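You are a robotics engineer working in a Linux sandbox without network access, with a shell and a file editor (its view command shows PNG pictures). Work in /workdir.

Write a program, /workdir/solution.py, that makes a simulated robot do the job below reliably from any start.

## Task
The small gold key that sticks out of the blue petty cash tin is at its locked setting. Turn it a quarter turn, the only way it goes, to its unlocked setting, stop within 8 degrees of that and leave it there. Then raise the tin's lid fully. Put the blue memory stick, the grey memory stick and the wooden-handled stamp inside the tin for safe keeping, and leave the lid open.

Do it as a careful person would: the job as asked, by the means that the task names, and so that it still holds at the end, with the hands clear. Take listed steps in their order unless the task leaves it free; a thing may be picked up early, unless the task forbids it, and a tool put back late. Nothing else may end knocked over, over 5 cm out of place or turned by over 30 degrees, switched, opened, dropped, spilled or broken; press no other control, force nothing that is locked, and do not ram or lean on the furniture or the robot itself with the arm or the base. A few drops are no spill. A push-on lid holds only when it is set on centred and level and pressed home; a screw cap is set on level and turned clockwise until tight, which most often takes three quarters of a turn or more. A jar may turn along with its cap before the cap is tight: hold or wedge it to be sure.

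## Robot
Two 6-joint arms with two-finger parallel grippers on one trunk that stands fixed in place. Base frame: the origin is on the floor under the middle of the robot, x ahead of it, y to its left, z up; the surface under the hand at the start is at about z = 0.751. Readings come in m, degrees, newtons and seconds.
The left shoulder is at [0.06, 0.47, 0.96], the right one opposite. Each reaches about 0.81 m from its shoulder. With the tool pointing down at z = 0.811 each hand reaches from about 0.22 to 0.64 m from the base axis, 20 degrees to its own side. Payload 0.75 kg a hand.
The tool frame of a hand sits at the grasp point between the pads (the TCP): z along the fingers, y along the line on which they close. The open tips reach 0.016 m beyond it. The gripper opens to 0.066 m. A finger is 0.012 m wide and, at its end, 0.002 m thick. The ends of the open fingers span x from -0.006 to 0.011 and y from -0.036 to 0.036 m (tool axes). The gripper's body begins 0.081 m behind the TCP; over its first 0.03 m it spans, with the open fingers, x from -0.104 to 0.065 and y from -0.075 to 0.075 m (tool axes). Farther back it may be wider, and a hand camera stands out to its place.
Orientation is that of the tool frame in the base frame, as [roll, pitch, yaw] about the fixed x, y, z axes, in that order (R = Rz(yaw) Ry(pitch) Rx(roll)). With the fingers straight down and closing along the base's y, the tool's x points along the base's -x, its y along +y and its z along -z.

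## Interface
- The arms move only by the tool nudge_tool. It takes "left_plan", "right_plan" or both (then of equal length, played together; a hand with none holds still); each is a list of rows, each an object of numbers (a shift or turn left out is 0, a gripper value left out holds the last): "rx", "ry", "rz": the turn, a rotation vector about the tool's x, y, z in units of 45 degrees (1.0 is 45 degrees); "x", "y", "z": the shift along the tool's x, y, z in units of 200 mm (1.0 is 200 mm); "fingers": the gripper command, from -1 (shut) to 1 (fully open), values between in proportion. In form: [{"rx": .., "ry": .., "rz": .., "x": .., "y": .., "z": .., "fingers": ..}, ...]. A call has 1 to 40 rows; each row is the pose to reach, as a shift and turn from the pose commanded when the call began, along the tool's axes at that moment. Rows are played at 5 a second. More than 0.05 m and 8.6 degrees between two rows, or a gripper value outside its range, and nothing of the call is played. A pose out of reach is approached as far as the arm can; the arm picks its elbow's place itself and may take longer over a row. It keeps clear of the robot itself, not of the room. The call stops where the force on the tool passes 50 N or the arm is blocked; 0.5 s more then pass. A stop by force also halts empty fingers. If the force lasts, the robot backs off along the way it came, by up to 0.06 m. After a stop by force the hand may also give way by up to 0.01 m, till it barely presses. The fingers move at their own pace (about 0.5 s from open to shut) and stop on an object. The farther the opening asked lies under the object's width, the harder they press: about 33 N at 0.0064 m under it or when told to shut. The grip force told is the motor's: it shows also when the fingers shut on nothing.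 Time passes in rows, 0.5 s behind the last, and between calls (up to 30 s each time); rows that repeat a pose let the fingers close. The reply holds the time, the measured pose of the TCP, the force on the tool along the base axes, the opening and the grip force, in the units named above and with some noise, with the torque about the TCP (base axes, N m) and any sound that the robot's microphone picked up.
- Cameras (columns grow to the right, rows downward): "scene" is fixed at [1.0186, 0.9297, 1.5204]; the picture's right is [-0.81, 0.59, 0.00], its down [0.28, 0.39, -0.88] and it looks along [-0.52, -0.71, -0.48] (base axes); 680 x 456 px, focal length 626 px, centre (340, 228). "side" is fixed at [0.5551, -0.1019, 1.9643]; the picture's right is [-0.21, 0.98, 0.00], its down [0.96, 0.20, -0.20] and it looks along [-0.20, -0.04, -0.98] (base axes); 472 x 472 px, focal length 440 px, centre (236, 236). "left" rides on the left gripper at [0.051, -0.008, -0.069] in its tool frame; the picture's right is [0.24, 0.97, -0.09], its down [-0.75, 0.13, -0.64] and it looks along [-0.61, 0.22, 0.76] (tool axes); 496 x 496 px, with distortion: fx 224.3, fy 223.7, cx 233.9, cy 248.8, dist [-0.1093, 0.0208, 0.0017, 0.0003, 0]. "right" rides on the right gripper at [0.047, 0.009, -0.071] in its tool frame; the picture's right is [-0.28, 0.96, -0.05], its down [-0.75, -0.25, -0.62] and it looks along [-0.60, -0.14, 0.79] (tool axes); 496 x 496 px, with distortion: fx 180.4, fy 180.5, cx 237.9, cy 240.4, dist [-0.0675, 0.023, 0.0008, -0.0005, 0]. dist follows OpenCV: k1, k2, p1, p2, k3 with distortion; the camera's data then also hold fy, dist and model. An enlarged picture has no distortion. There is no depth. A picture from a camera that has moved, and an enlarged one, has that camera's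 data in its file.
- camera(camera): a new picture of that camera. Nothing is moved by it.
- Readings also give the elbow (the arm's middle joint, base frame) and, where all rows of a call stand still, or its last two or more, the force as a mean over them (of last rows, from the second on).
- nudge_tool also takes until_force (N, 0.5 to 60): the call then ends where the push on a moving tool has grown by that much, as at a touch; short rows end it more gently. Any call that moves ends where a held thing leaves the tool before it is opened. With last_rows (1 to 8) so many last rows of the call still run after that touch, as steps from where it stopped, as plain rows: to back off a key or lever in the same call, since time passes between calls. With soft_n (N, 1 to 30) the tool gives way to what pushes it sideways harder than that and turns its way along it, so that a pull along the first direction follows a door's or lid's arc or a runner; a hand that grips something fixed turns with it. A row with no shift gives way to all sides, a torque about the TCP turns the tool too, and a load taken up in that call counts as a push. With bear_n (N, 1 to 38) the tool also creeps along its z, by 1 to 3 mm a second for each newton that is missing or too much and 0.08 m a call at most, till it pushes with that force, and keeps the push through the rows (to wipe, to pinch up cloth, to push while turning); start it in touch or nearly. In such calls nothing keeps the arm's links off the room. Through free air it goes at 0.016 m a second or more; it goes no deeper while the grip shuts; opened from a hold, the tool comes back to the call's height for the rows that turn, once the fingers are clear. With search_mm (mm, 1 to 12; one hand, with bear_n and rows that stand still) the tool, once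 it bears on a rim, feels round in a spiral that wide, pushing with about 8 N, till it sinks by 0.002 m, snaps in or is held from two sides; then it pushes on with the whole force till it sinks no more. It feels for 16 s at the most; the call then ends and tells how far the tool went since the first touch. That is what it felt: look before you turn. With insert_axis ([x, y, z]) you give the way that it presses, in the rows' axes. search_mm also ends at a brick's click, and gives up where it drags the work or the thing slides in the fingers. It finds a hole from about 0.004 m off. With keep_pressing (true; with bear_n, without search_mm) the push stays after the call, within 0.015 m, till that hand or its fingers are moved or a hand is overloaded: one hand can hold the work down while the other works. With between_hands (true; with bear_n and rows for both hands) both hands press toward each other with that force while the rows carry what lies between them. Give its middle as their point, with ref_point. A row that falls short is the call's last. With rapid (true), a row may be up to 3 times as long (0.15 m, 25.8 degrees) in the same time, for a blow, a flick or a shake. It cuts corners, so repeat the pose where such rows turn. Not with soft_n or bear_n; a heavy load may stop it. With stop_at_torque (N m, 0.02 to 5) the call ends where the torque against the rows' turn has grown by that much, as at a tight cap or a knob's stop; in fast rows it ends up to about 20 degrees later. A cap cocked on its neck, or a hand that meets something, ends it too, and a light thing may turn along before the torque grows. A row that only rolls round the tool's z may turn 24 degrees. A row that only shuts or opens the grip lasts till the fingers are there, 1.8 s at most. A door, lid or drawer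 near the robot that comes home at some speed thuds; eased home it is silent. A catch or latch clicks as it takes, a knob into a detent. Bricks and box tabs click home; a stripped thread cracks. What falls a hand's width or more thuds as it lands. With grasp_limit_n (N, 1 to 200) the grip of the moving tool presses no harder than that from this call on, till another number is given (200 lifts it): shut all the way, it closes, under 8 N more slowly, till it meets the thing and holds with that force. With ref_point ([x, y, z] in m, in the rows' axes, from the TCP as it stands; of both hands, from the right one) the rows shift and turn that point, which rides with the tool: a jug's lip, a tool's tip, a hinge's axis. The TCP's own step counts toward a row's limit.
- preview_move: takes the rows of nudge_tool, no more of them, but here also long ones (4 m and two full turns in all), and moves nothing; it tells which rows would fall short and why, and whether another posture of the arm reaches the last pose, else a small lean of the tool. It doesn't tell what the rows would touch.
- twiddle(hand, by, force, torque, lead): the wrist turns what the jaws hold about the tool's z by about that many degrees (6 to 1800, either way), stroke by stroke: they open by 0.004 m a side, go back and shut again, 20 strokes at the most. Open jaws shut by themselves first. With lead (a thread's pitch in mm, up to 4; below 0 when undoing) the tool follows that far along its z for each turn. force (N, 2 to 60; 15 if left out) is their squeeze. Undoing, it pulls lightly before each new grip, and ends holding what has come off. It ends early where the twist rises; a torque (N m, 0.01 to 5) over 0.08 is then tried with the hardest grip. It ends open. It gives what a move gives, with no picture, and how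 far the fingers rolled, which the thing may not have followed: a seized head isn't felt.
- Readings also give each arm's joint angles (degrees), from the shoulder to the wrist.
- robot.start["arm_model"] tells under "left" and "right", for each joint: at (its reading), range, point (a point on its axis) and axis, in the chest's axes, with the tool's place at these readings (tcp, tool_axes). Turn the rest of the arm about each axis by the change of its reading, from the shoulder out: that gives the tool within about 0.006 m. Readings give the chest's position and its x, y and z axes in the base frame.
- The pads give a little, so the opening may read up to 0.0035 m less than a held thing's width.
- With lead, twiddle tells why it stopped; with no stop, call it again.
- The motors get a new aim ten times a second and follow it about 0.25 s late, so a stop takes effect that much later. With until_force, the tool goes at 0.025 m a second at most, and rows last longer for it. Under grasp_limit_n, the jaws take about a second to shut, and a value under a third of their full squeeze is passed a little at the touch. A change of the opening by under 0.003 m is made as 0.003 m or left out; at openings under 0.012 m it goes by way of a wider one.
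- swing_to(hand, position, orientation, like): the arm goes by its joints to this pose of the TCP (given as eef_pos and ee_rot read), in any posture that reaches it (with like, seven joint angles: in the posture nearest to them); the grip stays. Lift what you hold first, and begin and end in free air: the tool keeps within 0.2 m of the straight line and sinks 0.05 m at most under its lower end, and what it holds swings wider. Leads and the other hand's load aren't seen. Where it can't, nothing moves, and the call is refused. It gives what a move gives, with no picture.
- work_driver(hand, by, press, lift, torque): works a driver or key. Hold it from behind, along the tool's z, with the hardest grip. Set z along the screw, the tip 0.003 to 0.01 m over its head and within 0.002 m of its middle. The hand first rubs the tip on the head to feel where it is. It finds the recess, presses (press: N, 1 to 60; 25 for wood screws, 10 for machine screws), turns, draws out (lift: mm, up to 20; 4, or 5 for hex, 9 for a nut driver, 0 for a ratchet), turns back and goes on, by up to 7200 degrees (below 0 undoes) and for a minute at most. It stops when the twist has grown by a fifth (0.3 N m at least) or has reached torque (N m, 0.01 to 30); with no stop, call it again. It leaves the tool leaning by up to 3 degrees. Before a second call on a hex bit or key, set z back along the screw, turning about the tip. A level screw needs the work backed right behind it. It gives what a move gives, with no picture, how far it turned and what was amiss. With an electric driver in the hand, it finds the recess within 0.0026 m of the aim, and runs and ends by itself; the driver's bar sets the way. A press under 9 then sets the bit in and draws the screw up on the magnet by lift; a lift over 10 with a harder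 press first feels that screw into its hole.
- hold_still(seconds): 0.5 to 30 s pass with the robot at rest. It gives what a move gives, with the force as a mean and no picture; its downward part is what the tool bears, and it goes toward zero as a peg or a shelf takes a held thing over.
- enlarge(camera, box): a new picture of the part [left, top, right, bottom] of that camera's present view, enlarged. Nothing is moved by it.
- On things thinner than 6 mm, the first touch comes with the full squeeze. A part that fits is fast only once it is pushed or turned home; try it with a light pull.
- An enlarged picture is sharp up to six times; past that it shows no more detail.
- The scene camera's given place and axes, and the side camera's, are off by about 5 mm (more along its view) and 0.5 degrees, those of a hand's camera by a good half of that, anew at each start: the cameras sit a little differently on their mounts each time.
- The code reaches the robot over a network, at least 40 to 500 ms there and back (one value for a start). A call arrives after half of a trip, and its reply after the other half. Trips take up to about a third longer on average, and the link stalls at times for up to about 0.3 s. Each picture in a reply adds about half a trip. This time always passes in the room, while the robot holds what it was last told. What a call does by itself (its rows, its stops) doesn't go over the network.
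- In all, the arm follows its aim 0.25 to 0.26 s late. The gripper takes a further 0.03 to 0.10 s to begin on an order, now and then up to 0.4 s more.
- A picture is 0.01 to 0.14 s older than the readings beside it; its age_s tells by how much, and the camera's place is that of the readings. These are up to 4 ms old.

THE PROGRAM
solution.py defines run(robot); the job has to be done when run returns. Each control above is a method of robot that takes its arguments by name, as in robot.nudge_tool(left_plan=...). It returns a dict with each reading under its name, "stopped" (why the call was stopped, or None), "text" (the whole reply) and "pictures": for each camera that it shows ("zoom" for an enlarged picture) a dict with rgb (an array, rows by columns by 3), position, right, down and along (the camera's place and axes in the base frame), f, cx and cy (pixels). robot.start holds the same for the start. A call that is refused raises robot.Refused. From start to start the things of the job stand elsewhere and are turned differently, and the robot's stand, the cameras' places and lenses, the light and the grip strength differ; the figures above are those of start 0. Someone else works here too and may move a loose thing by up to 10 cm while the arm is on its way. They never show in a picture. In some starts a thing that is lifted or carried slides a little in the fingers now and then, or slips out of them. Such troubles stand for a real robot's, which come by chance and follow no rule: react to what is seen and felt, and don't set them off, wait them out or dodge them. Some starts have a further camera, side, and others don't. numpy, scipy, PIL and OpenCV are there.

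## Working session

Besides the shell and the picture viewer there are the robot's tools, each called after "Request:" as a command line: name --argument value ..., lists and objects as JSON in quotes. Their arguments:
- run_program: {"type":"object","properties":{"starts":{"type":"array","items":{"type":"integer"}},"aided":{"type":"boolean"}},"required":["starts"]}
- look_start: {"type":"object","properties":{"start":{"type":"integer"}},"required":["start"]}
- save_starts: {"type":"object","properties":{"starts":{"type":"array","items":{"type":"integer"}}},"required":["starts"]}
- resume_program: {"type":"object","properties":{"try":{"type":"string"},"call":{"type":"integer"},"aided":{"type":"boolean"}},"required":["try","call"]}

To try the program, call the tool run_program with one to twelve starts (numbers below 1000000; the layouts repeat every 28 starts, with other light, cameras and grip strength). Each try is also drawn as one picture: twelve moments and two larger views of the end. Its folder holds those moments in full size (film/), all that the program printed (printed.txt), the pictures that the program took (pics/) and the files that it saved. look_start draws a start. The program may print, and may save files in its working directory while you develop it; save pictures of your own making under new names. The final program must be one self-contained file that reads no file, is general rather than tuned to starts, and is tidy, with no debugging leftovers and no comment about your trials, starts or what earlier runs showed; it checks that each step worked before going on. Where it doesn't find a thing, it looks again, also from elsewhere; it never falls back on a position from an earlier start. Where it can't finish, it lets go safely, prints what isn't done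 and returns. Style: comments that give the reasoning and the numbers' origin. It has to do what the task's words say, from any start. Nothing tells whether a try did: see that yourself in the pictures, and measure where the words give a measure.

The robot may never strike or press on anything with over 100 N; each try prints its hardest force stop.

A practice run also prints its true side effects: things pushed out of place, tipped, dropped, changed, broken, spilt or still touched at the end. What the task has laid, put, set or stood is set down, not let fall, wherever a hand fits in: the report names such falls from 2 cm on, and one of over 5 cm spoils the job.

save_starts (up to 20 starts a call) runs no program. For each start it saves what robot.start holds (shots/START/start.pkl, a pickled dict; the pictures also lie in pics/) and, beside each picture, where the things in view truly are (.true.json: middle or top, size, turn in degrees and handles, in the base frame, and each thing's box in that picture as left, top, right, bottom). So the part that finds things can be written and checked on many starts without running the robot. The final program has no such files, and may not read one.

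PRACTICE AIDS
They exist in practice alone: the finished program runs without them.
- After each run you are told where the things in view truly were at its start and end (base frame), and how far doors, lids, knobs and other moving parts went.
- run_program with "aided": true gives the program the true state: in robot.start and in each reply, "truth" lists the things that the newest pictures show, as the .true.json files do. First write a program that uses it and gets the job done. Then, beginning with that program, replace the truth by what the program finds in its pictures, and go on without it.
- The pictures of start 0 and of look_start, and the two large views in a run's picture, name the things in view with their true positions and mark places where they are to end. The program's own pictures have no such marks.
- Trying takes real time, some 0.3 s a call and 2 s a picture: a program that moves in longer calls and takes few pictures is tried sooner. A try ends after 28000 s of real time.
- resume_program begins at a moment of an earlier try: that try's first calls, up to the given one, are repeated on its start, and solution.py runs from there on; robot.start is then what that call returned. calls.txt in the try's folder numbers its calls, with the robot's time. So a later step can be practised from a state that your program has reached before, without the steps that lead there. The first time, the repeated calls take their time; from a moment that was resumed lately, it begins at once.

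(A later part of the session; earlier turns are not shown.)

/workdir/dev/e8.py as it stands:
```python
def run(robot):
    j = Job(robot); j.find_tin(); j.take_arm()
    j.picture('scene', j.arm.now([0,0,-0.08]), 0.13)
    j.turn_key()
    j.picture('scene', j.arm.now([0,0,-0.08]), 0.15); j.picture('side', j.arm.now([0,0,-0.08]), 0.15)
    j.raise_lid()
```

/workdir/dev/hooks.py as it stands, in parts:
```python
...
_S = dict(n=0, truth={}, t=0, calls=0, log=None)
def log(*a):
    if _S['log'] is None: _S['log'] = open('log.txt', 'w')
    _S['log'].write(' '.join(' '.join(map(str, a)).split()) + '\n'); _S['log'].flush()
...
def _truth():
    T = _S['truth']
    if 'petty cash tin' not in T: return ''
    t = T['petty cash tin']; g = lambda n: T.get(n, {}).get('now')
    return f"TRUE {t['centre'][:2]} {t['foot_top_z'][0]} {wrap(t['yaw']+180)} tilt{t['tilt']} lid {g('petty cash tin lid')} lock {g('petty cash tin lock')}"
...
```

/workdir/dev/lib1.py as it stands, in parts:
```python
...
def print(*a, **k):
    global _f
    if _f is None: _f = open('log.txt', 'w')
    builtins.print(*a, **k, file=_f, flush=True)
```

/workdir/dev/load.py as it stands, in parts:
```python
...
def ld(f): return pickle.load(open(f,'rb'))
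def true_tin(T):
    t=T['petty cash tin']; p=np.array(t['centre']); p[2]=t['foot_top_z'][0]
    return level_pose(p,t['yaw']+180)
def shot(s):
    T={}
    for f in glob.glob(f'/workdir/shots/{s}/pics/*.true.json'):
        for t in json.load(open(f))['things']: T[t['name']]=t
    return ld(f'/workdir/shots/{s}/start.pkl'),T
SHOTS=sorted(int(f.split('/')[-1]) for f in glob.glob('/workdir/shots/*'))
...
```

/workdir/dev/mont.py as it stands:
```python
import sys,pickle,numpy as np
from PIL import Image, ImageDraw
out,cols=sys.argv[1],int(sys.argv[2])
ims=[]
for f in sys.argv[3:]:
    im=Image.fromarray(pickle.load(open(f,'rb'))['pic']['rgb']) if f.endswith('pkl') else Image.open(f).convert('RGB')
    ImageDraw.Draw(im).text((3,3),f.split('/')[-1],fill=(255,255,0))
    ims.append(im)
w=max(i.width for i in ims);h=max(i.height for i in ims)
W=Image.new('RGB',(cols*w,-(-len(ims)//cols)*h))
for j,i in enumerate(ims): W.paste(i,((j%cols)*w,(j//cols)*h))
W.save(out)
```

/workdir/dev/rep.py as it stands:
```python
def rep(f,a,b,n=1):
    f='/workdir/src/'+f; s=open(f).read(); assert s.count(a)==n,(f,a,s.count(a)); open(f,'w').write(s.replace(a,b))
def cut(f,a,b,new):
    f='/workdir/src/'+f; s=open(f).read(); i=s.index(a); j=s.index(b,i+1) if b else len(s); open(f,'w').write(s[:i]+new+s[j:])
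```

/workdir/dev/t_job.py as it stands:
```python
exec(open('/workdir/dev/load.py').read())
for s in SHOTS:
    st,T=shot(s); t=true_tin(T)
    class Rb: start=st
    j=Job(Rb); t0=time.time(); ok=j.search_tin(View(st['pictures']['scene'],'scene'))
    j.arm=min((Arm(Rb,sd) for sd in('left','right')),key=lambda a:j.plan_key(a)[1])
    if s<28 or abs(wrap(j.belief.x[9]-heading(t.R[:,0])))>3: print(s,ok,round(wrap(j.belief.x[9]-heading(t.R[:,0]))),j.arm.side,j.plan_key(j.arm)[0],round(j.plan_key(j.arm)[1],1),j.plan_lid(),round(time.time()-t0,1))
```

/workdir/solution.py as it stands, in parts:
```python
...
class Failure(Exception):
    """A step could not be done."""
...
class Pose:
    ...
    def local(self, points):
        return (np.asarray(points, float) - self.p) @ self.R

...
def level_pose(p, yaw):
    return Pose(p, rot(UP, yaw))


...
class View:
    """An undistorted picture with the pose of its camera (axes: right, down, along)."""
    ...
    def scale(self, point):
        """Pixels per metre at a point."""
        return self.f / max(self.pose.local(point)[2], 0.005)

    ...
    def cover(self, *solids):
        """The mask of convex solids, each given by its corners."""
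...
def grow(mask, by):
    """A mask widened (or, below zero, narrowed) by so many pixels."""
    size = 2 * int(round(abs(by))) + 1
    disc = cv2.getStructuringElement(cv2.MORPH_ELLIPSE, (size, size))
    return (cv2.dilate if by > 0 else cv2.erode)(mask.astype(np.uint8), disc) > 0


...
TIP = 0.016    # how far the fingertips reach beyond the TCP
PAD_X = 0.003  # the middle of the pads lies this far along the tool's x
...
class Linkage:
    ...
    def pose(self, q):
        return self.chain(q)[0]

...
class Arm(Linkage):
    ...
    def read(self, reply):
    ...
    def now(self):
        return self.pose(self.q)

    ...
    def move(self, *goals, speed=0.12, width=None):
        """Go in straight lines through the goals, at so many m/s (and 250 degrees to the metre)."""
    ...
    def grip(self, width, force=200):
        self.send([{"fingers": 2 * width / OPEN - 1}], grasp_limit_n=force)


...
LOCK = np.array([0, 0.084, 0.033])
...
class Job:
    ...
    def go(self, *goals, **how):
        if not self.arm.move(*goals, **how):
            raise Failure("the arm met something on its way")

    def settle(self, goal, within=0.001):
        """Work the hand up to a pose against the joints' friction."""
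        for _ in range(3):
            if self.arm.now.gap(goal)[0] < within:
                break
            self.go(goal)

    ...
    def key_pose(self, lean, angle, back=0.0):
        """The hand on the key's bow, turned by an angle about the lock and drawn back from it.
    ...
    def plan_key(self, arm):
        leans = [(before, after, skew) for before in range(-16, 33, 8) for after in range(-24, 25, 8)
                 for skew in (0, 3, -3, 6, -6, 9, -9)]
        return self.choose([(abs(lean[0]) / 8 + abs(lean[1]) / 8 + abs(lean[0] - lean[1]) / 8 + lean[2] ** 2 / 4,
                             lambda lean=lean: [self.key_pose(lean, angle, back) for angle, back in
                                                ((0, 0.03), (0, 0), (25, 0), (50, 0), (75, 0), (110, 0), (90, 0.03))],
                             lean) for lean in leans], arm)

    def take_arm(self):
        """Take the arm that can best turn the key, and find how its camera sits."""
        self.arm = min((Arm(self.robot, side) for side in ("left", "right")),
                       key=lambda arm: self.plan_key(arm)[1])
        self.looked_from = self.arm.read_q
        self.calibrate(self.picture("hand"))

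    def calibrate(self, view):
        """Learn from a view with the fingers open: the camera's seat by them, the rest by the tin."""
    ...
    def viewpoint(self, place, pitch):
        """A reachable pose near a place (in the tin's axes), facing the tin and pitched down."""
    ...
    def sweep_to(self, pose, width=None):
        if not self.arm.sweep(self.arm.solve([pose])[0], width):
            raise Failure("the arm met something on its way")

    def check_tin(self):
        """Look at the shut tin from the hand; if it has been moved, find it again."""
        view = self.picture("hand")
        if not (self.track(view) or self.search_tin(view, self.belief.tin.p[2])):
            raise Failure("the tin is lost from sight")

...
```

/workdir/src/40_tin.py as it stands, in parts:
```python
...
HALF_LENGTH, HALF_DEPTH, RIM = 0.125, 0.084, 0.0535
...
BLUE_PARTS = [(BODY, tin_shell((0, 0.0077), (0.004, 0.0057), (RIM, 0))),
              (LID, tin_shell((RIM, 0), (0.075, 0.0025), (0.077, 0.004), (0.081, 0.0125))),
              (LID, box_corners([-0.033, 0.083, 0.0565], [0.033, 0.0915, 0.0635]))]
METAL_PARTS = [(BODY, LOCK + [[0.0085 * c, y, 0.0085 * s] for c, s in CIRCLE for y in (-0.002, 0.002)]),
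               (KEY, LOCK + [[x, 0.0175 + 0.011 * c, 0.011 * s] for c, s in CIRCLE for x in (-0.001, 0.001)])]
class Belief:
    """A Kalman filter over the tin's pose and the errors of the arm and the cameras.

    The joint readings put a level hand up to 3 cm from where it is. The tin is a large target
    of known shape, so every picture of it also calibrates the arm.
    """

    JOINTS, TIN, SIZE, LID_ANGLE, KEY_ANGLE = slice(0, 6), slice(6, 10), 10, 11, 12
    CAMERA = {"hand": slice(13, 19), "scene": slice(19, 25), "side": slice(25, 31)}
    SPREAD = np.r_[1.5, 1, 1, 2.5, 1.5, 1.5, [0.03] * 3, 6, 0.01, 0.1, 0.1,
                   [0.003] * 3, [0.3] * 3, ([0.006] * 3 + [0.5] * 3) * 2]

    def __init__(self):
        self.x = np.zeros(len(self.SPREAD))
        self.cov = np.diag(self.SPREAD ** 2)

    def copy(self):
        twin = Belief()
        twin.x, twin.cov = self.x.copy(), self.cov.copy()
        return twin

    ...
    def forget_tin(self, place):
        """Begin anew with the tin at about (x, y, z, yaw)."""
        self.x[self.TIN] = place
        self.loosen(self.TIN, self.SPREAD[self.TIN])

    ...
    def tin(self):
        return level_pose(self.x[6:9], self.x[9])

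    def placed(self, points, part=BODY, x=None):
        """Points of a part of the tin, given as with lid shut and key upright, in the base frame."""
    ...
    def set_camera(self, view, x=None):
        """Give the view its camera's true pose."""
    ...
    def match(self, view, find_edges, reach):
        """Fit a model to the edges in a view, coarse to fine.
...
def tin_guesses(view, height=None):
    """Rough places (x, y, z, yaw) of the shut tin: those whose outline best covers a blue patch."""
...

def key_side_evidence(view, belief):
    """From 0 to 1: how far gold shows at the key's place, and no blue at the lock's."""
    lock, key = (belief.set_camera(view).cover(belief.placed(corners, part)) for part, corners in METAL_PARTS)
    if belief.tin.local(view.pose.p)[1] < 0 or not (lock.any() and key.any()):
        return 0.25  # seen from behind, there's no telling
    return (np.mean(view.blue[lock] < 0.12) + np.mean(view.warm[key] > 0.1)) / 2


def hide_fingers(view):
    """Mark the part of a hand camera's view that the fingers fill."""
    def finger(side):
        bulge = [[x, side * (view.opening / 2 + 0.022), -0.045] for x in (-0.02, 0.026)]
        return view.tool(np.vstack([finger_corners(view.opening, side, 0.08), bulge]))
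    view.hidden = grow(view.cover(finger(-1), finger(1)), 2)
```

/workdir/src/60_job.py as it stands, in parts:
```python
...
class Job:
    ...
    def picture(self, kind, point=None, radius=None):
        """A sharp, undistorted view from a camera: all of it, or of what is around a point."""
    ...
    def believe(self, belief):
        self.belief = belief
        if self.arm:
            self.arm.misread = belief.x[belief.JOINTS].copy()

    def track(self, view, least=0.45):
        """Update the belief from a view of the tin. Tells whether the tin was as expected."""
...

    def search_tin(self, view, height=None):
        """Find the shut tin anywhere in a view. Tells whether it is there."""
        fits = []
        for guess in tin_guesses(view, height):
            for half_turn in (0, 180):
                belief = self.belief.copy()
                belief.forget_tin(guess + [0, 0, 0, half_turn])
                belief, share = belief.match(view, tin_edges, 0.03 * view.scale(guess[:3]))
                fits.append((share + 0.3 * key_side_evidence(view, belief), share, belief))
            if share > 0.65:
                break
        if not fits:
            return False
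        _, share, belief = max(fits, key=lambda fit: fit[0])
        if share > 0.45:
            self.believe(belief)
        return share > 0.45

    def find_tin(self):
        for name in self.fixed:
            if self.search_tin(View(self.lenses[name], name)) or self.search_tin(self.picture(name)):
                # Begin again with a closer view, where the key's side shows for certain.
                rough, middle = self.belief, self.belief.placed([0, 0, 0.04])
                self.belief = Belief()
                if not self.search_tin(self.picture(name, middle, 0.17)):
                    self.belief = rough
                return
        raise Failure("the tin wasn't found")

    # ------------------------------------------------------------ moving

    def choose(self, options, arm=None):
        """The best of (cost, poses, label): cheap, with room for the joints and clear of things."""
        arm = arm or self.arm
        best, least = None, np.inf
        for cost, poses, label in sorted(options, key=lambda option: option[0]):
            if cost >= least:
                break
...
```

```bash
cd /workdir; python3 - <<'EOF'
exec(open('/workdir/dev/rep.py').read())
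cut('40_tin.py','def key_side_evidence','def hide_fingers','''def lock_missing(view, belief):
    """Whether a view shows plain blue where lock and key are believed to be."""
    blue, metal = (belief.set_camera(view).cover(*[belief.placed(corners, part) for part, corners in parts])
                   for parts in (BLUE_PARTS, METAL_PARTS))
    metal &= grow(blue, -1) & ~view.hidden
    facing = belief.tin.local(view.pose.p)[1] > HALF_DEPTH
    return facing and metal.sum() > 10 and np.median(view.blue[metal]) > 0.7 * np.median(view.blue[blue])


''')
cut('60_job.py','    def search_tin','    # ------------------------------------------------------------ moving','''    def search_tin(self, view, height=None):
        """Find the shut tin anywhere in a view, key toward the camera. Tells whether it is there."""
        best, most = None, 0.45
        for guess in tin_guesses(view, height):
            if level_pose(guess[:3], guess[3]).local(view.pose.p)[1] < 0:
                guess[3] -= 180
            belief = self.belief.copy()
            belief.forget_tin(guess)
            belief, share = belief.match(view, tin_edges, 0.03 * view.scale(guess[:3]))
            if share > most:
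                best, most = belief, share
            if share > 0.7:
                break
        if best:
            self.believe(best)
        return best is not None

    def find_tin(self):
        for name in self.fixed:
            if self.search_tin(View(self.lenses[name], name)) or self.search_tin(self.picture(name)):
                view = self.picture(name, self.belief.placed([0, 0, 0.04]), 0.17)
                if self.track(view) or self.search_tin(view):
                    self.belief.x[self.belief.YAW] += 180 * lock_missing(view, self.belief)
                    return
        raise Failure("the tin wasn't found")

''')
rep('40_tin.py','JOINTS, TIN, SIZE, LID_ANGLE, KEY_ANGLE = slice(0, 6), slice(6, 10), 10, 11, 12','JOINTS, TIN, YAW, SIZE, LID_ANGLE, KEY_ANGLE = slice(0, 6), slice(6, 10), 9, 10, 11, 12')
s=open('/workdir/dev/t_job.py').read().replace("ok=j.search_tin(View(st['pictures']['scene'],'scene'))","v=View(st['pictures']['scene'],'scene'); ok=j.search_tin(v); j.belief.x[9]+=180*lock_missing(v,j.belief)").replace("s<28 or ","not ok or ")
open('/workdir/dev/t_job.py','w').write(s)
EOF
python3 dev/t_job.py; cat src/*.py dev/e8.py dev/hooks.py > solution.py; python3 -c "import solution"
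```

```text
(no output)
```

Request:
run_program --starts '[23,40,46]' --aided true

```text
start 23: the program crashed; ended at 30 s after 18 calls; force stops 0; side effects: cash key is still touched; picture: runs/011_start23/film.png
truly, at the start (base frame, m): petty cash tin lock middle [0.475, 0.123, 0.894], turned to 0.0 degrees (shut 0.0, open 90.0); petty cash tin lid middle [0.482, 0.053, 0.936], turned to -0.0 degrees (shut 0.0, open 105.0); backup memory stick middle [0.36, 0.204, 0.759], turned 97.0 degrees; archive memory stick middle [0.638, 0.209, 0.759], turned 93.0 degrees; petty cash tin middle [0.482, 0.05, 0.886], turned -174.0 degrees; paid stamp middle [0.299, 0.275, 0.794], turned -129.0 degrees; petty cash key middle [0.472, 0.141, 0.892], turned -174.0 degrees; laptop lid middle [0.555, -0.568, 0.881], turned to 116.3 degrees (shut 0.0, open 116.0)
truly, at the end (base frame, m): petty cash tin lock middle [0.468, 0.122, 0.894], turned to 0.0 degrees (shut 0.0, open 90.0); petty cash tin lid middle [0.476, 0.051, 0.936], turned to -0.0 degrees (shut 0.0, open 105.0); backup memory stick middle [0.36, 0.204, 0.759], turned 97.0 degrees; archive memory stick middle [0.638, 0.209, 0.759], turned 93.0 degrees; petty cash tin middle [0.477, 0.049, 0.886], turned -172.0 degrees; paid stamp middle [0.299, 0.275, 0.794], turned -129.0 degrees; petty cash key middle [0.464, 0.139, 0.892], turned -172.0 degrees; ream of paper middle [0.497, 0.015, 0.833], turned -171.0 degrees; ream of paper middle [0.497, 0.015, 0.781], turned -173.0 degrees; pen pot middle [0.749, 0.319, 0.807], turned 174.0 degrees; water glass middle [0.809, 0.188, 0.8], turned 119.0 degrees; laptop lid middle [0.555, -0.568, 0.881], turned to 116.3 degrees (shut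 0.0, open 116.0); water bottle middle [0.833, 0.36, 0.862], turned 92.0 degrees; lid middle [0.833, 0.36, 0.965], turned 92.0 degrees; mug middle [0.914, 0.106, 0.807], turned 55.0 degrees
truly, parts that move: petty cash tin lock turns from 0 (shut) to 90 (open) degrees: 0 at the start, 0 to 0 on the way, 0 at the end; petty cash tin lid turns from 0 (shut) to 105 (open) degrees: -0 at the start, -0 to -0 on the way, -0 at the end; laptop lid turns from 0 (shut) to 116 (open) degrees: 116.3 at the start, 116.3 to 116.3 on the way, 116.3 at the end
Traceback (most recent call last):
  File "solution.py", line 897, in run
    try: _run(_Robot(robot))
         ~~~~^^^^^^^^^^^^^^^
  File "solution.py", line 832, in run
    j.turn_key()
    ~~~~~~~~~~^^
  File "solution.py", line 784, in turn_key
    self.go(*[self.key_pose(lean, angle) for angle in range(0, 109, 6)])
    ~~~~~~~^^^^^^^^^^^^^^^^^^^^^^^^^^^^^^^^^^^^^^^^^^^^^^^^^^^^^^^^^^^^^
  File "solution.py", line 705, in go
    raise Failure("the arm met something on its way")
<run_path>.Failure: the arm met something on its way

start 40: the program ran to its end; ended at 51 s after 35 calls; force stops 0; side effects: none; picture: runs/011_start40/film.png
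truly, at the start (base frame, m): petty cash tin lid middle [0.461, 0.307, 0.925], turned to -0.0 degrees (shut 0.0, open 105.0); backup memory stick middle [0.283, 0.383, 0.749], turned 130.0 degrees; archive memory stick middle [0.492, 0.542, 0.749], turned 123.0 degrees; petty cash tin middle [0.462, 0.305, 0.875], turned -136.0 degrees; paid stamp middle [0.232, 0.331, 0.784], turned -33.0 degrees; petty cash key middle [0.399, 0.37, 0.881], turned -136.0 degrees; ream of paper middle [0.466, 0.285, 0.823], turned -139.0 degrees
truly, at the end (base frame, m): petty cash tin lock middle [0.413, 0.357, 0.883], turned to 0.0 degrees (shut 0.0, open 90.0); petty cash tin lid middle [0.46, 0.303, 0.925], turned to -0.0 degrees (shut 0.0, open 105.0); backup memory stick middle [0.283, 0.383, 0.749], turned 130.0 degrees; archive memory stick middle [0.492, 0.542, 0.749], turned 123.0 degrees; petty cash tin middle [0.461, 0.301, 0.875], turned -138.0 degrees; paid stamp middle [0.232, 0.331, 0.784], turned -33.0 degrees; petty cash key middle [0.401, 0.369, 0.877], turned 134.0 degrees; ream of paper middle [0.466, 0.285, 0.823], turned -139.0 degrees; ream of paper middle [0.466, 0.285, 0.771], turned -141.0 degrees; lid middle [0.532, 0.71, 0.955], turned 160.0 degrees
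truly, parts that move: petty cash tin lid turns from 0 (shut) to 105 (open) degrees: -0 at the start, -0 to 0.2 on the way, -0 at the end; petty cash tin lock turns from 0 (shut) to 90 (open) degrees: 0 at the start, 0 to 0.2 on the way, 0 at the end; calculator divide key slides from 0 (shut) to 2 (open) mm: -0 at the start, -0 to -0 on the way, -0 at the end; calculator power-off key slides from 0 (shut) to 2 (open) mm: -0 at the start, -0 to -0 on the way, -0 at the end; calculator times key slides from 0 (shut) to 2 (open) mm: -0 at the start, -0 to -0 on the way, -0 at the end; calculator root key slides from 0 (shut) to 2 (open) mm: -0 at the start, -0 to -0 on the way, -0 at the end; calculator memory plus key slides from 0 (shut) to 2 (open) mm: -0 at the start, -0 to -0 on the way, -0 at the end

start 46: the program ran to its end; ended at 61 s after 43 calls; force stops 0; side effects: none; picture: runs/011_start46/film.png
truly, at the start (base frame, m): petty cash tin lock middle [0.525, -0.349, 0.894], turned to 0.0 degrees (shut 0.0, open 90.0); petty cash tin lid middle [0.52, -0.42, 0.936], turned to -0.0 degrees (shut 0.0, open 105.0); backup memory stick middle [0.447, -0.249, 0.759], turned 85.0 degrees; archive memory stick middle [0.697, -0.294, 0.759], turned 89.0 degrees; petty cash tin middle [0.52, -0.422, 0.886], turned 176.0 degrees; paid stamp middle [0.371, -0.281, 0.794], turned -124.0 degrees; petty cash key middle [0.526, -0.331, 0.892], turned 176.0 degrees
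truly, at the end (base frame, m): petty cash tin lock middle [0.529, -0.362, 0.894], turned to 0.0 degrees (shut 0.0, open 90.0); petty cash tin lid middle [0.532, -0.433, 0.936], turned to -0.0 degrees (shut 0.0, open 105.0); backup memory stick middle [0.447, -0.249, 0.759], turned 85.0 degrees; archive memory stick middle [0.697, -0.294, 0.759], turned 89.0 degrees; petty cash tin middle [0.532, -0.435, 0.886], turned -177.0 degrees; paid stamp middle [0.371, -0.281, 0.794], turned -124.0 degrees; petty cash key middle [0.528, -0.344, 0.89], turned 100.0 degrees; ream of paper middle [0.516, -0.461, 0.833], turned 177.0 degrees; ream of paper middle [0.516, -0.461, 0.781], turned 175.0 degrees; lid middle [0.87, -0.191, 0.965], turned 122.0 degrees; pen pot middle [0.762, -0.479, 0.801], turned 125.0 degrees
truly, parts that move: petty cash tin lock turns from 0 (shut) to 90 (open) degrees: 0 at the start, 0 to 0.2 on the way, 0 at the end; petty cash tin lid turns from 0 (shut) to 105 (open) degrees: -0 at the start, -0 to 0.2 on the way, -0 at the end; calculator divide key slides from 0 (shut) to 2 (open) mm: -0 at the start, -0 to -0 on the way, -0 at the end; calculator power-off key slides from 0 (shut) to 2 (open) mm: -0 at the start, -0 to -0 on the way, -0 at the end; calculator times key slides from 0 (shut) to 2 (open) mm: -0 at the start, -0 to -0 on the way, -0 at the end; calculator root key slides from 0 (shut) to 2 (open) mm: -0 at the start, -0 to -0 on the way, -0 at the end
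```

```bash
cd /workdir; tail -n +9 runs/011_start23/log.txt | cut -c1-260 | head -24; echo; sed -n '18,36p' runs/011_start40/log.txt | cut -c1-260; ls runs/011_start40; python3 dev/mont.py dev/m1.png 3 runs/011_start23/v0{3,6,7}.pkl runs/011_start40/v0{9,7,8}.pkl
```

```text
c3 PIC v03 scene
choose viewpoint<turn_key 0.0
c5 t8 play turn_key n=18 p=[0.423 0.265 1.101] err=[-0.3 -0.3 0.7] 0.2d q=[ 21. 5. 79. 18. 87. -63.] F=[ 3. -1. 8.] w=0.066
c6 PIC v04 hand turn_key
match tin r19 q=0.62 tin [0.477 0.049 0.86 ] 5.5 s-0.011 lid 0.0 key 0.0 tip [-30.2 220.9 225.8] innov [-0. 3.9 1.2] dq [ 0.4 0.2 -0.1 0.7 -0.7 0.7] TRUE [0.482, 0.05] 0.859 6.0 tilt0 lid -0.0 lock 0.0
choose viewpoint<turn_key 0.0
c7 t11 play turn_key n=10 p=[0.461 0.213 0.96 ] err=[-0.3 -0.1 0. ] 0.3d q=[ 11. 19. 108. 78. 62. -120.] F=[ 4. -1. 4.] w=0.066
c8 PIC v05 hand check_tin<turn_key
match tin r31 q=0.76 tin [0.479 0.049 0.857] 5.5 s-0.009 lid 0.0 key -0.0 tip [ -2. 154.3 91.4] innov [-1.8 2.5 1. ] dq [ 0.2 -0.1 0.6 0.7 -1.5 0.4] TRUE [0.482, 0.05] 0.859 6.0 tilt0 lid -0.0 lock 0.0
choose plan_key<turn_key (0, 0, 0) 0.0
c9 t14 play turn_key n=5 p=[0.465 0.185 0.894] err=[-1.3 -0.3 0.7] 0.1d q=[ 13. 40. 108. 106. 81. -150.] F=[-12. 4. 6.] w=0.04
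c10 PIC v06 hand check_tin<turn_key
match tin r25 q=0.72 tin [0.481 0.049 0.857] 5.5 s-0.009 lid 0.0 key 0.0 tip [ -1.7 121.8 33.2] innov [-0.4 1.2 -0.3] dq [-0. 0.1 0.4 0.7 -1.2 0. ] TRUE [0.482, 0.05] 0.859 6.0 tilt0 lid -0.0 lock 0.0
c11 t16 play turn_key n=4 p=[0.47 0.156 0.893] err=[-1. 0.1 0.5] 0.3d q=[ 16. 42. 105. 109. 79. -149.] F=[-12. 5. 6.] w=0.04
c12 t17 play settle<turn_key n=1 p=[0.47 0.156 0.893] err=[-0.9 -0.3 0.5] 0.4d q=[ 16. 42. 105. 109. 79. -149.] F=[-11. 4. 3.] w=0.04
c13 t18 play settle<turn_key n=1 p=[0.469 0.156 0.892] err=[-1.4 -0.4 -0.4] 0.4d q=[ 16. 42. 105. 108. 78. -149.] F=[-7. 2. -2.] w=0.04
c14 t19 play settle<turn_key n=1 p=[0.47 0.156 0.892] err=[-0.9 -0.3 -0.1] 0.2d q=[ 16. 42. 105. 108. 78. -149.] F=[-2. 1. -5.] w=0.04
c15 PIC v07 hand check_tin<turn_key
match tin r15 q=0.75 tin [0.481 0.048 0.857] 5.5 s-0.007 lid 0.1 key 0.0 tip [-1.8 92. 32.1] innov [-0.8 1. -0.5] dq [ 0. 0.3 0.4 0.8 -1.1 0. ] TRUE [0.482, 0.05] 0.859 6.0 tilt0 lid -0.0 lock 0.0
c16 t20 play settle<turn_key n=1 p=[0.471 0.155 0.893] err=[-0.4 0.3 0.7] 0.3d q=[ 17. 42. 105. 109. 78. -149.] F=[-4. 3. -8.] w=0.04
c17 grip (0, 20) w=0.0008 gf=28.0 p=[0.4717 0.1547 0.8946] F=[ 0. 1. -3.]
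!! nudge_tool stopped in row 27 (left hand): the held thing left the tool; the commanded pose is now the measured one []
c18 t29 play turn_key n=28 p=[0.476 0.157 0.895] err=[2.2 2.2 6.5] 8.3d q=[ 16. 42. 104. 109. 78. -49.] F=[ 0. 0. -0.] w=0.0
CRASH Traceback (most recent call last): File "solution.py", line 897, in run try: _run(_Robot(robot)) ~~~~^^^^^^^^^^^^^^^ File "solution.py", line 832, in run j.turn_key() ~~~~~~~~~~^^ File "solution.py", line 784, in turn_key self.go(*[self.key_pose(lean, an

choose viewpoint<turn_key 0.0
c7 t10 play turn_key n=13 p=[0.349 0.422 0.947] err=[ 0.1 -0.6 -0.3] 0.3d q=[ -27. -12. 153. 86. 60. -136.] F=[ 2. -0. 6.] w=0.066
c8 PIC v05 hand check_tin<turn_key
match tin r30 q=0.86 tin [0.464 0.304 0.846] 43.9 s0.000 lid 0.0 key -0.0 tip [ 2.1 154.2 91.6] innov [2.1 3. 1.4] dq [-1.8 0.6 -0.6 4.5 -0.6 -1.5] TRUE [0.462, 0.305] 0.849 44.0 tilt0 lid -0.0 lock 0.0
choose plan_key<turn_key (16, 0, 0) 4.0
c9 t12 play turn_key n=3 p=[0.37 0.403 0.887] err=[ 0.5 -0.3 0.8] 0.1d q=[ -22. 14. 154. 108. 70. -169.] F=[-7. -2. 7.] w=0.0399
c10 PIC v06 hand check_tin<turn_key
match tin r20 q=0.81 tin [0.463 0.304 0.845] 43.8 s0.000 lid 0.1 key -0.0 tip [ 1.5 123.3 35.2] innov [1.3 1.9 1.4] dq [-2.3 0.3 -0.1 4.7 -0.5 -1.8] TRUE [0.462, 0.305] 0.849 44.0 tilt0 lid -0.0 lock 0.0
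c11 t14 play turn_key n=4 p=[0.39 0.381 0.886] err=[ 0.9 0. -0.2] 0.3d q=[ -14. 16. 152. 116. 68. -168.] F=[-8. -1. 6.] w=0.0399
c12 PIC v07 hand check_tin<turn_key
match tin r14 q=0.79 tin [0.463 0.304 0.846] 43.8 s0.000 lid 0.1 key 0.0 tip [ 0.4 91.3 33.1] innov [-0.2 -0.1 0.2] dq [-2.3 0.2 -0.1 4.6 -0.4 -1.5] TRUE [0.462, 0.305] 0.849 44.0 tilt0 lid -0.0 lock 0.0
c13 grip (0, 20) w=0.0013 gf=18.4 p=[0.3906 0.3797 0.885 ] F=[-6. -2. 1.]
c14 t25 play turn_key n=36 p=[0.39 0.384 0.879] err=[-0.2 0.1 0.7] 0.5d q=[-17. 34. 149. 117. 92. -74.] F=[ 1. -0. 4.] w=0.002
c15 t26 play turn_key n=3 p=[0.39 0.384 0.879] err=[-0.6 0. 0.5] 0.2d q=[-17. 33. 149. 117. 91. -86.] F=[-0. 0. -7.] w=0.002
c16 grip (0.02,) w=0.0195 gf=0.0 p=[0.3903 0.3841 0.8798] F=[ 1. 0. -12.]
c17 t28 play turn_key n=3 p=[0.369 0.405 0.879] err=[-0.8 -0.3 0.3] 0.5d q=[-25. 34. 152. 109. 92. -95.] F=[6. 2. 6.] w=0.0195
c18 PIC v08 hand check_tin<turn_key
match tin r26 q=0.86 tin [0.468 0.3 0.846] 43.8 s0.001 lid 0.1 key 98.6 tip [ -1.4 128.2 32.2] innov [-0.6 5.9 -1.1] dq [-2.3 0.2 -0.1 4.6 -0.7 -1.6] TRUE [0.468, 0.301] 0.849 43.0 tilt0 lid -0.0 lock 0.0
c19 PIC v09 scene
calls.txt
film
film.png
log.txt
moves.pkl
pics
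printed.txt
solution.py
v01.pkl
v02.pkl
v03.pkl
v04.pkl
v05.pkl
v06.pkl
v07.pkl
v08.pkl
v09.pkl
v10.pkl
v11.pkl
v12.pkl
v13.pkl
v14.pkl
v15.pkl
v16.pkl
```

View /workdir/dev/m1.png

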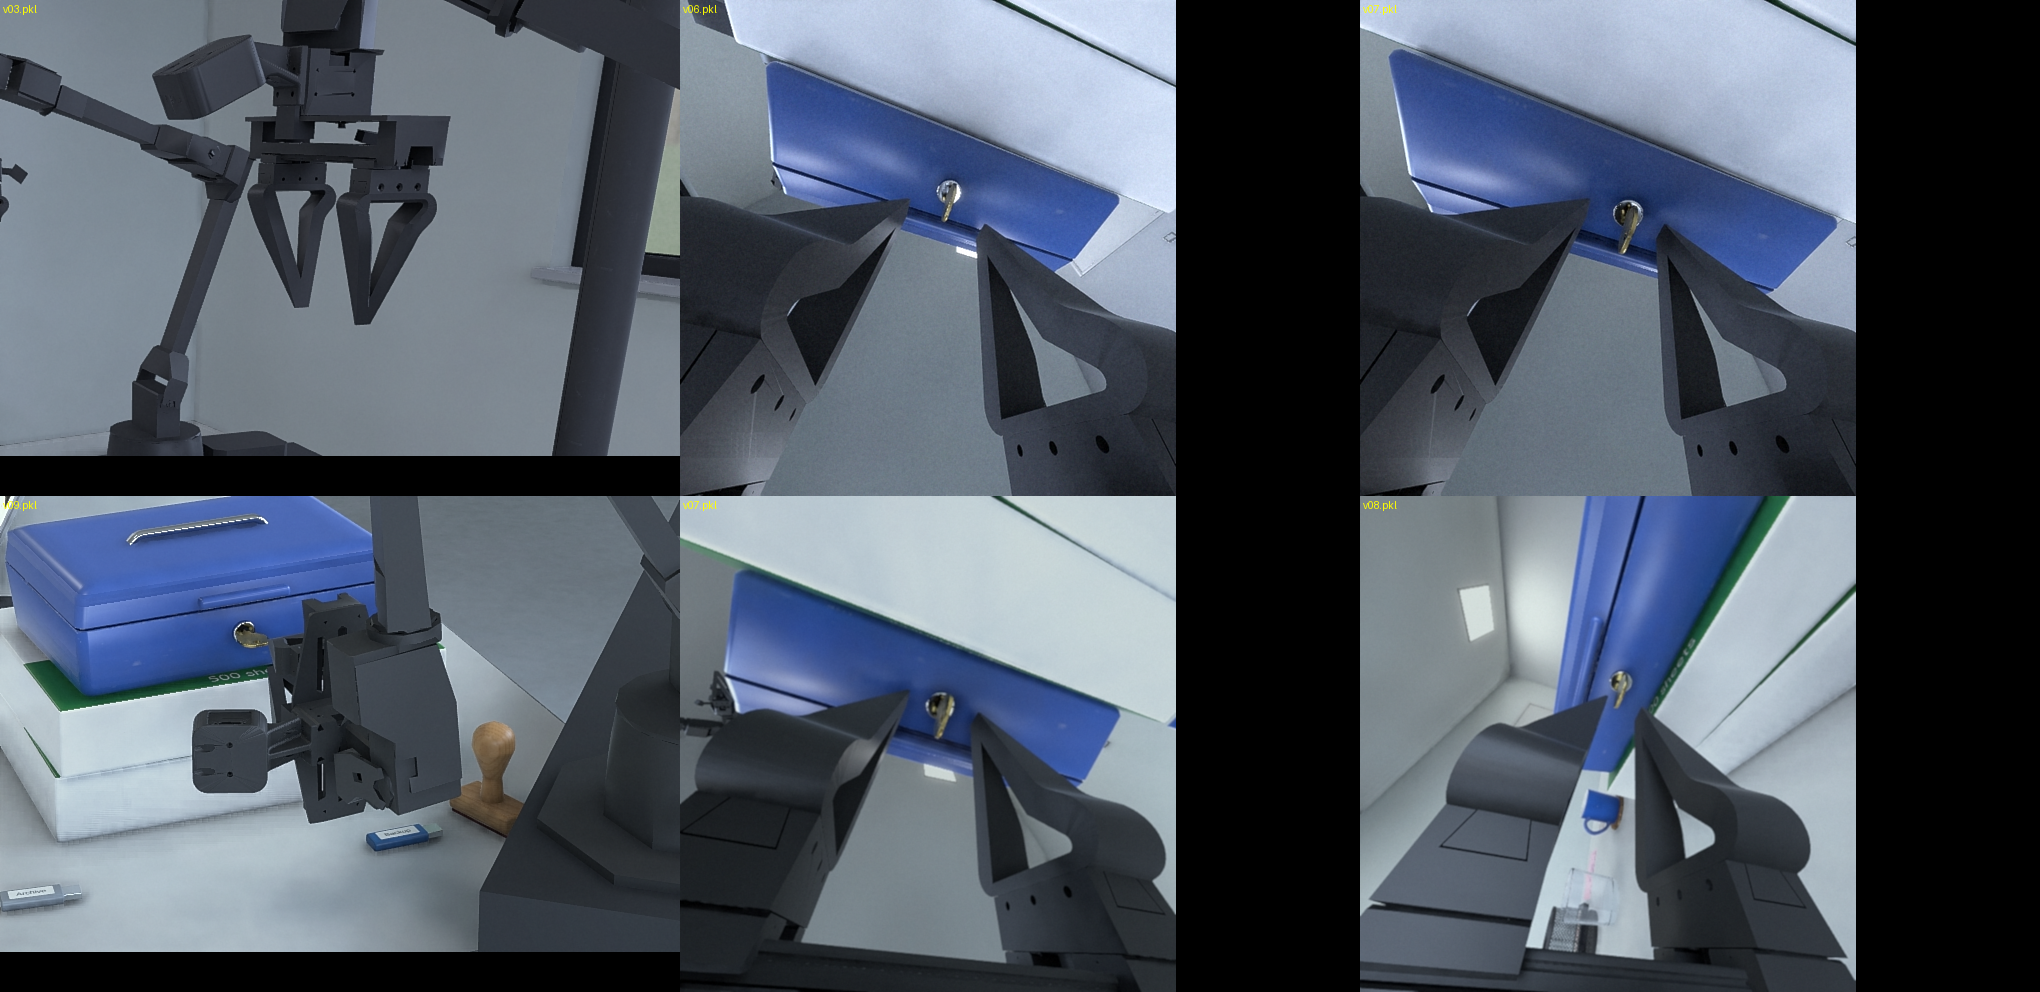

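```bash
cd /workdir; python3 - <<'EOF'
exec(open('/workdir/dev/load.py').read())
o=[]
for s in SHOTS:
    st,T=shot(s); t=true_tin(T); l=T.get('petty cash tin lock'); k=T.get('petty cash key')
    o.append(f"{s}:{(np.array(l['axis'])@t.R)[1]:.0f}{l['shut_open']}" if l else f'{s}:-')
print(' '.join(o))
for f in sorted(glob.glob('/workdir/runs/011_start4*/v0[6-9].pkl')):
    d=ld(f); T=d['truth']; t=true_tin(T); l=T['petty cash tin lock'];k=T['petty cash key']
    print(f[18:],np.array(l['axis'])@t.R,l['now'],t.local(k['centre']),k['yaw'],k['tilt'],k['foot_top_z'])
EOF
sed -n '20,40p' runs/011_start46/log.txt | cut -c1-240; cat runs/011_start40/calls.txt | sed -n 12,17p | cut -c1-200; grep -h -E "turn|shut|lock" runs/00[4678]_start*/log.txt runs/00[34]_start0/printed.txt | cut -c1-230 | head -30
```

```text
0:1[0.0, 90.0] 1:1[0.0, 90.0] 2:1[0.0, 90.0] 3:1[0.0, 90.0] 4:1[0.0, 90.0] 5:1[0.0, 90.0] 6:1[0.0, 90.0] 7:1[0.0, 90.0] 8:1[0.0, 90.0] 9:1[0.0, 90.0] 10:1[0.0, 90.0] 11:1[0.0, 90.0] 12:1[0.0, 90.0] 13:- 14:1[0.0, 90.0] 15:1[0.0, 90.0] 16:1[0.0, 90.0] 17:1[0.0, 90.0] 18:1[0.0, 90.0] 19:1[0.0, 90.0] 20:1[0.0, 90.0] 21:1[0.0, 90.0] 22:1[0.0, 90.0] 23:1[0.0, 90.0] 24:1[0.0, 90.0] 25:1[0.0, 90.0] 26:1[0.0, 90.0] 27:1[0.0, 90.0] 1000:1[0.0, 90.0] 1001:1[0.0, 90.0] 1002:1[0.0, 90.0] 1003:1[0.0, 90.0] 1004:1[0.0, 90.0] 1005:1[0.0, 90.0] 1006:1[0.0, 90.0] 1007:1[0.0, 90.0] 1008:1[0.0, 90.0] 1009:1[0.0, 90.0] 1010:1[0.0, 90.0] 1011:1[0.0, 90.0] 1012:1[0.0, 90.0] 1013:1[0.0, 90.0]
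start40/v06.pkl [-0.0034  1.0042  0.    ] 0.0 [-0.0002  0.0905  0.032 ] -136.0 90 [0.87, 0.892]
start40/v07.pkl [-0.0034  1.0042  0.    ] 0.0 [-0.0002  0.0905  0.032 ] -136.0 90 [0.87, 0.892]
start40/v08.pkl [-0.0068  1.0045  0.    ] 0.0 [-0.0004  0.092   0.032 ] -162.0 91 [0.88, 0.883]
start40/v09.pkl [-0.0068  1.0045  0.    ] 0.0 [-0.0004  0.092   0.032 ] -162.0 91 [0.88, 0.883]
start46/v06.pkl [0.0001 1.0024 0.    ] 0.0 [-0.0004  0.0912  0.033 ] 176.0 90 [0.881, 0.903]
start46/v07.pkl [0.0001 1.0024 0.    ] 0.0 [-0.0004  0.0912  0.033 ] 176.0 90 [0.881, 0.903]
start46/v08.pkl [-0.0076  1.0018  0.    ] 0.0 [-0.0002  0.0911  0.033 ] -23.0 90 [0.891, 0.894]
start46/v09.pkl [-0.0076  1.0018  0.    ] 0.0 [-0.0002  0.0911  0.033 ] -23.0 90 [0.891, 0.894]
c10 PIC v06 hand check_tin<turn_key
match tin r16 q=0.94 tin [ 0.517 -0.423 0.86 ] -3.6 s0.001 lid 0.1 key -0.0 tip [ 0.3 120.9 35.4] innov [-0. 0.3 0.3] dq [-0.1 0. -0.4 0.1 1. -2. ] TRUE [0.52, -0.422] 0.859 -4.0 tilt0 lid -0.0 lock 0.0
c11 t14 play turn_key n=4 p=[ 0.523 -0.318 0.899] err=[ 0. -1. -1.1] 0.3d q=[ -37. 60. 50. 60. 115. -122.] F=[24. 19. -9.] w=0.04
c12 t15 play settle<turn_key n=1 p=[ 0.522 -0.317 0.899] err=[-0.3 -0.3 -1. ] 0.2d q=[ -37. 60. 50. 60. 115. -122.] F=[23. 18. -9.] w=0.04
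c13 t16 play settle<turn_key n=1 p=[ 0.522 -0.317 0.899] err=[-0.4 -0.4 -1. ] 0.2d q=[ -37. 60. 51. 60. 115. -122.] F=[-2. -2. -9.] w=0.04
c14 t17 play settle<turn_key n=1 p=[ 0.522 -0.316 0.902] err=[-0.4 0.4 2. ] 0.4d q=[ -37. 60. 50. 60. 115. -122.] F=[-12. -10. -1.] w=0.04
c15 PIC v07 hand check_tin<turn_key
match tin r18 q=0.96 tin [ 0.517 -0.423 0.86 ] -3.6 s0.001 lid 0.1 key -0.0 tip [-0.1 91.9 34.7] innov [ 0.4 -0.5 -0.4] dq [ 0. 0. -0.3 0.1 0.9 -2. ] TRUE [0.52, -0.422] 0.859 -4.0 tilt0 lid -0.0 lock 0.0
c16 t18 play settle<turn_key n=1 p=[ 0.523 -0.316 0.902] err=[0. 0.6 1.8] 0.3d q=[ -37. 60. 50. 60. 115. -122.] F=[13. 10. -1.] w=0.04
c17 t19 play settle<turn_key n=1 p=[ 0.523 -0.316 0.902] err=[0. 0.6 1.7] 0.2d q=[ -37. 60. 50. 60. 115. -122.] F=[-2. -1. -2.] w=0.04
c18 t20 play settle<turn_key n=1 p=[ 0.522 -0.316 0.9 ] err=[-0.4 0.1 -0.4] 0.3d q=[ -37. 60. 50. 60. 115. -122.] F=[10. 8. 1.] w=0.04
c19 grip (0, 20) w=0.0013 gf=23.4 p=[ 0.5223 -0.3168 0.8993] F=[4. 4. 2.]
c20 t30 play turn_key n=35 p=[ 0.521 -0.315 0.894] err=[ 0.5 -0. -0.4] 0.1d q=[-41. 54. 71. 71. 103. -22.] F=[-0. -0. -1.] w=0.0019
c21 t32 play turn_key n=3 p=[ 0.519 -0.315 0.892] err=[-1.1 -0.2 -0.8] 0.4d q=[-41. 55. 72. 75. 105. -34.] F=[-8. -4. 3.] w=0.0019
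c22 grip (0.02,) w=0.0198 gf=0.0 p=[ 0.5195 -0.3151 0.8923] F=[ 1. 1. -0.]
c23 t35 play turn_key n=3 p=[ 0.521 -0.285 0.894] err=[-1.5 -0.4 1.2] 0.3d q=[-43. 60. 63. 77. 109. -36.] F=[-15. -16. 6.] w=0.0198
c24 PIC v08 hand check_tin<turn_key
match tin r29 q=0.86 tin [ 0.525 -0.425 0.861] 2.3 s-0.001 lid 0.1 key 88.7 tip [ 0.8 124.2 34.9] innov [4.1 2.9 0.6] dq [-0.1 -0. -0.5 -0.2 1.6 -2. ] TRUE [0.532, -0.426] 0.859 3.0 tilt0 lid -0.0 lock 0.0
c25 PIC v09 scene
c26 PIC v10 side
choose plan_lid<raise_lid (10, 8, 0) 0.4
12 14.4 s enlarge
13 16.9 s nudge_tool
14 24.8 s nudge_tool
15 26.1 s nudge_tool
16 27.0 s nudge_tool
17 28.3 s nudge_tool
[shut] t=8.9 p=[0.5257 0.1229 0.8889] err_mm=[ 0.4 -0.9  0.9] errR=[ 0.  -0.1  0. ] q=[  18.   50.   88.  108.   74. -140.] F=[-12.8   4.4   6.2] T=[-0.04 -0.04 -0.17] w=0.0011 gf=30.0 stop=None []
[turn] t=11.9 p=[0.5248 0.1235 0.8892] err_mm=[-0.8 -0.4  0.3] errR=[0.2 0.1 0.8] q=[  18.   49.   88.  108.   74. -126.] F=[ 6.3 -1.8 -3.2] T=[-0.06 -0.2  -0.26] w=0.0011 gf=30.0 stop=None []
[turn] t=13.0 p=[0.5253 0.1235 0.8894] err_mm=[-0.3 -0.4  0.5] errR=[0.1 0.  1. ] q=[  18.   49.   88.  108.   74. -119.] F=[ 1.1  0.1 -0.1] T=[-0.03 -0.18 -0.28] w=0.0014 gf=30.4 stop=None []
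[turn] t=14.1 p=[0.5254 0.1239 0.8891] err_mm=[-0.2  0.   0.2] errR=[0.2 0.1 0.5] q=[  18.   49.   88.  108.   74. -110.] F=[ 1.6 -0.7 -0.6] T=[-0.14 -0.07 -0.09] w=0.0011 gf=30.7 stop=None []
zp1 lock 15.6 lid -0.0 tin [0.535, 0.018, 0.881] -174.0 0
zq1 lock 10.4 lid -0.0 tin [0.535, 0.018, 0.881] -174.0 0
[turn] t=21.4 p=[0.5252 0.124  0.889 ] err_mm=[-0.3 -0.9  0.1] errR=[ 0.  -0.1  0.1] q=[  18.   49.   88.  108.   74. -125.] F=[-4.7 -1.3 -0.9] T=[ 0.25 -0.02  0.42] w=0.0011 gf=30.0 stop=None []
[turn] t=22.5 p=[0.5252 0.1241 0.8889] err_mm=[-0.3 -0.8  0. ] errR=[ 0.  -0.1  0.3] q=[  18.   49.   88.  108.   74. -118.] F=[ 6.8 -3.8 -5.4] T=[-0.36 -0.1  -0.11] w=0.0011 gf=30.2 stop=None []
[turn] t=23.5 p=[0.5252 0.1241 0.8889] err_mm=[-0.3 -0.8  0. ] errR=[ 0.  -0.1  0.5] q=[  18.   49.   88.  108.   74. -111.] F=[ 5.6 -2.2 -4.9] T=[-0.14  0.    0.06] w=0.0011 gf=30.4 stop=None []
zp2 lock 37.6 lid -0.0 tin [0.535, 0.018, 0.881] -174.0 0
zq2 lock 10.4 lid -0.0 tin [0.535, 0.018, 0.881] -174.0 0
[turn] t=30.9 p=[0.5245 0.1244 0.8891] err_mm=[-0.9 -1.5  0.2] errR=[ 0.  -0.2  0.3] q=[  18.   49.   88.  108.   74. -126.] F=[10.9 -5.4 -4.7] T=[ 0.13 -0.12 -0.13] w=0.0011 gf=30.2 stop=None []
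[turn] t=31.9 p=[0.5245 0.1245 0.8891] err_mm=[-0.9 -1.4  0.2] errR=[ 0.  -0.2  0.3] q=[  18.   49.   88.  108.   74. -119.] F=[-5.3 -1.1 -1.7] T=[-0.22 -0.06  0.06] w=0.0011 gf=30.4 stop=None []
[turn] t=33.0 p=[0.5245 0.1246 0.8891] err_mm=[-0.9 -1.3  0.2] errR=[ 0.  -0.1  0.2] q=[  18.   49.   88.  108.   74. -111.] F=[-6.6 -0.5 -1.1] T=[-0.2  -0.08  0.06] w=0.0011 gf=30.3 stop=None []
zp3 lock 37.2 lid -0.0 tin [0.535, 0.018, 0.881] -174.0 0
zq3 lock 10.4 lid -0.0 tin [0.535, 0.018, 0.881] -174.0 0
[turn] t=40.4 p=[0.5241 0.125  0.8889] err_mm=[-1.2 -1.9  0. ] errR=[ 0.2 -0.   0.3] q=[  18.   49.   88.  108.   74. -125.] F=[ 9.9 -5.6 -5.2] T=[ 0.08 -0.1  -0.1 ] w=0.0011 gf=30.6 stop=None []
[turn] t=41.5 p=[0.5241 0.125  0.8889] err_mm=[-1.2 -1.9  0. ] errR=[0.2 0.  0.1] q=[  18.   49.   88.  108.   74. -118.] F=[ 0.9 -3.8 -4.5] T=[ 0.24 -0.04  0.35] w=0.0011 gf=30.6 stop=None []
[turn] t=42.6 p=[0.5242 0.1251 0.8888] err_mm=[-1.1 -1.8 -0.1] errR=[0.2 0.1 0.3] q=[  18.   49.   88.  108.   74. -110.] F=[ 1.9 -4.2 -3.7] T=[0.19 0.   0.35] w=0.0011 gf=30.2 stop=None []
zp4 lock 37.3 lid -0.0 tin [0.534, 0.019, 0.881] -174.0 0
zq4 lock 10.3 lid -0.0 tin [0.534, 0.019, 0.881] -174.0 0
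[turn] t=49.8 p=[0.5264 0.123  0.8889] err_mm=[0.6 1.6 0. ] errR=[ 0.  0. -0.] q=[  18.   50.   88.  108.   74. -125.] F=[-12.8   5.9   1.3] T=[-0.35 -0.13 -0.11] w=0.0011 gf=30.2 stop=None []
[turn] t=50.9 p=[0.5265 0.123  0.8888] err_mm=[ 0.7  1.6 -0.1] errR=[-0.1  0.   0.6] q=[  18.   50.   88.  108.   74. -119.] F=[ 4.   0.4 -2.4] T=[ 0.08 -0.09 -0.25] w=0.0011 gf=30.4 stop=None []
[turn] t=51.9 p=[0.5266 0.123  0.8888] err_mm=[ 0.8  1.6 -0.1] errR=[-0.1  0.   0.5] q=[  18.   50.   88.  108.   74. -110.] F=[ 3.9  1.5 -2.5] T=[ 0.   -0.12 -0.27] w=0.0011 gf=30.4 stop=None []
zp-1 lock 36.8 lid -0.0 tin [0.536, 0.017, 0.881] -175.0 0
zq-1 lock 10.4 lid -0.0 tin [0.536, 0.016, 0.881] -175.0 0
[turn] t=61.2 p=[0.5261 0.1222 0.8882] err_mm=[ 0.3  0.8 -0.7] errR=[-0.2 -0.1  0.7] q=[ 18.  50.  88. 108.  74. -35.] F=[ 0.6  0.1 -2.9] T=[-0.2  -0.12 -0.06] w=0.0011 gf=30.1 stop=None []
zt lock 90.0 lid -0.0 tin [0.535, 0.016, 0.881] -175.0 0
z30 lock 90.0 lid 28.4 tin [0.537, 0.012, 0.881] -175.0 0
z60 lock 90.0 lid 58.7 tin [0.537, 0.012, 0.881] -175.0 0
```

```bash
cd /workdir; cat > dev/e9.py <<'EOF'
def run(robot):
    j = Job(robot); j.find_tin(); j.take_arm(); self = j
    self.sweep_to(self.viewpoint([-0.03, 0.22, 0.24], 70))
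    self.calibrate(self.picture("hand"))
    self.sweep_to(self.viewpoint([0, 0.165, 0.1], 25))
    self.check_tin()
    lean, _ = self.plan_key(self.arm); lean = (lean[0], lean[0], 0)
    self.go(self.key_pose(lean, 0, 0.03), width=0.04)
    self.check_tin()
    self.go(self.key_pose(lean, 0), speed=0.04)
    self.check_tin()
    self.settle(self.key_pose(lean, 0))
    def z(tag):
        j.picture('scene', j.belief.placed(LOCK), 0.03); T = _S['truth']; k = T['petty cash key']
        log('ZZ', tag, _truth(), 'key', k['centre'], k['yaw'], k['tilt'], k['foot_top_z'], 'w', j.arm.width, 'tip', (j.belief.tin.local(j.arm.now([PAD_X, 0, TIP])) * 1000).round(1))
    z('open')
    self.arm.grip(0, 20); z('shut')
    for push in (0, 0.002, 0.004):
        self.go(self.key_pose(lean, 0, -push))
        for a in (8, 16):
            self.go(self.key_pose(lean, a, -push)); z((push, a))
        if _S['truth']['petty cash tin lock']['now'] > 3: break
        self.go(self.key_pose(lean, 0, -push))
    for a in (24, 32, 45, 60, 90, 105):
        self.arm.move(self.key_pose(lean, a, -push)); z((push, a))
    self.arm.grip(0.02); z('released')
EOF
cat src/*.py dev/e9.py dev/hooks.py > solution.py; ls runs/011_start23/film
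```

```text
00_0s.png
01_0s.png
02_8s.png
03_8s.png
04_14s.png
05_14s.png
06_19s.png
07_19s.png
08_29s.png
09_29s.png
10_30s.png
11_30s.png
```

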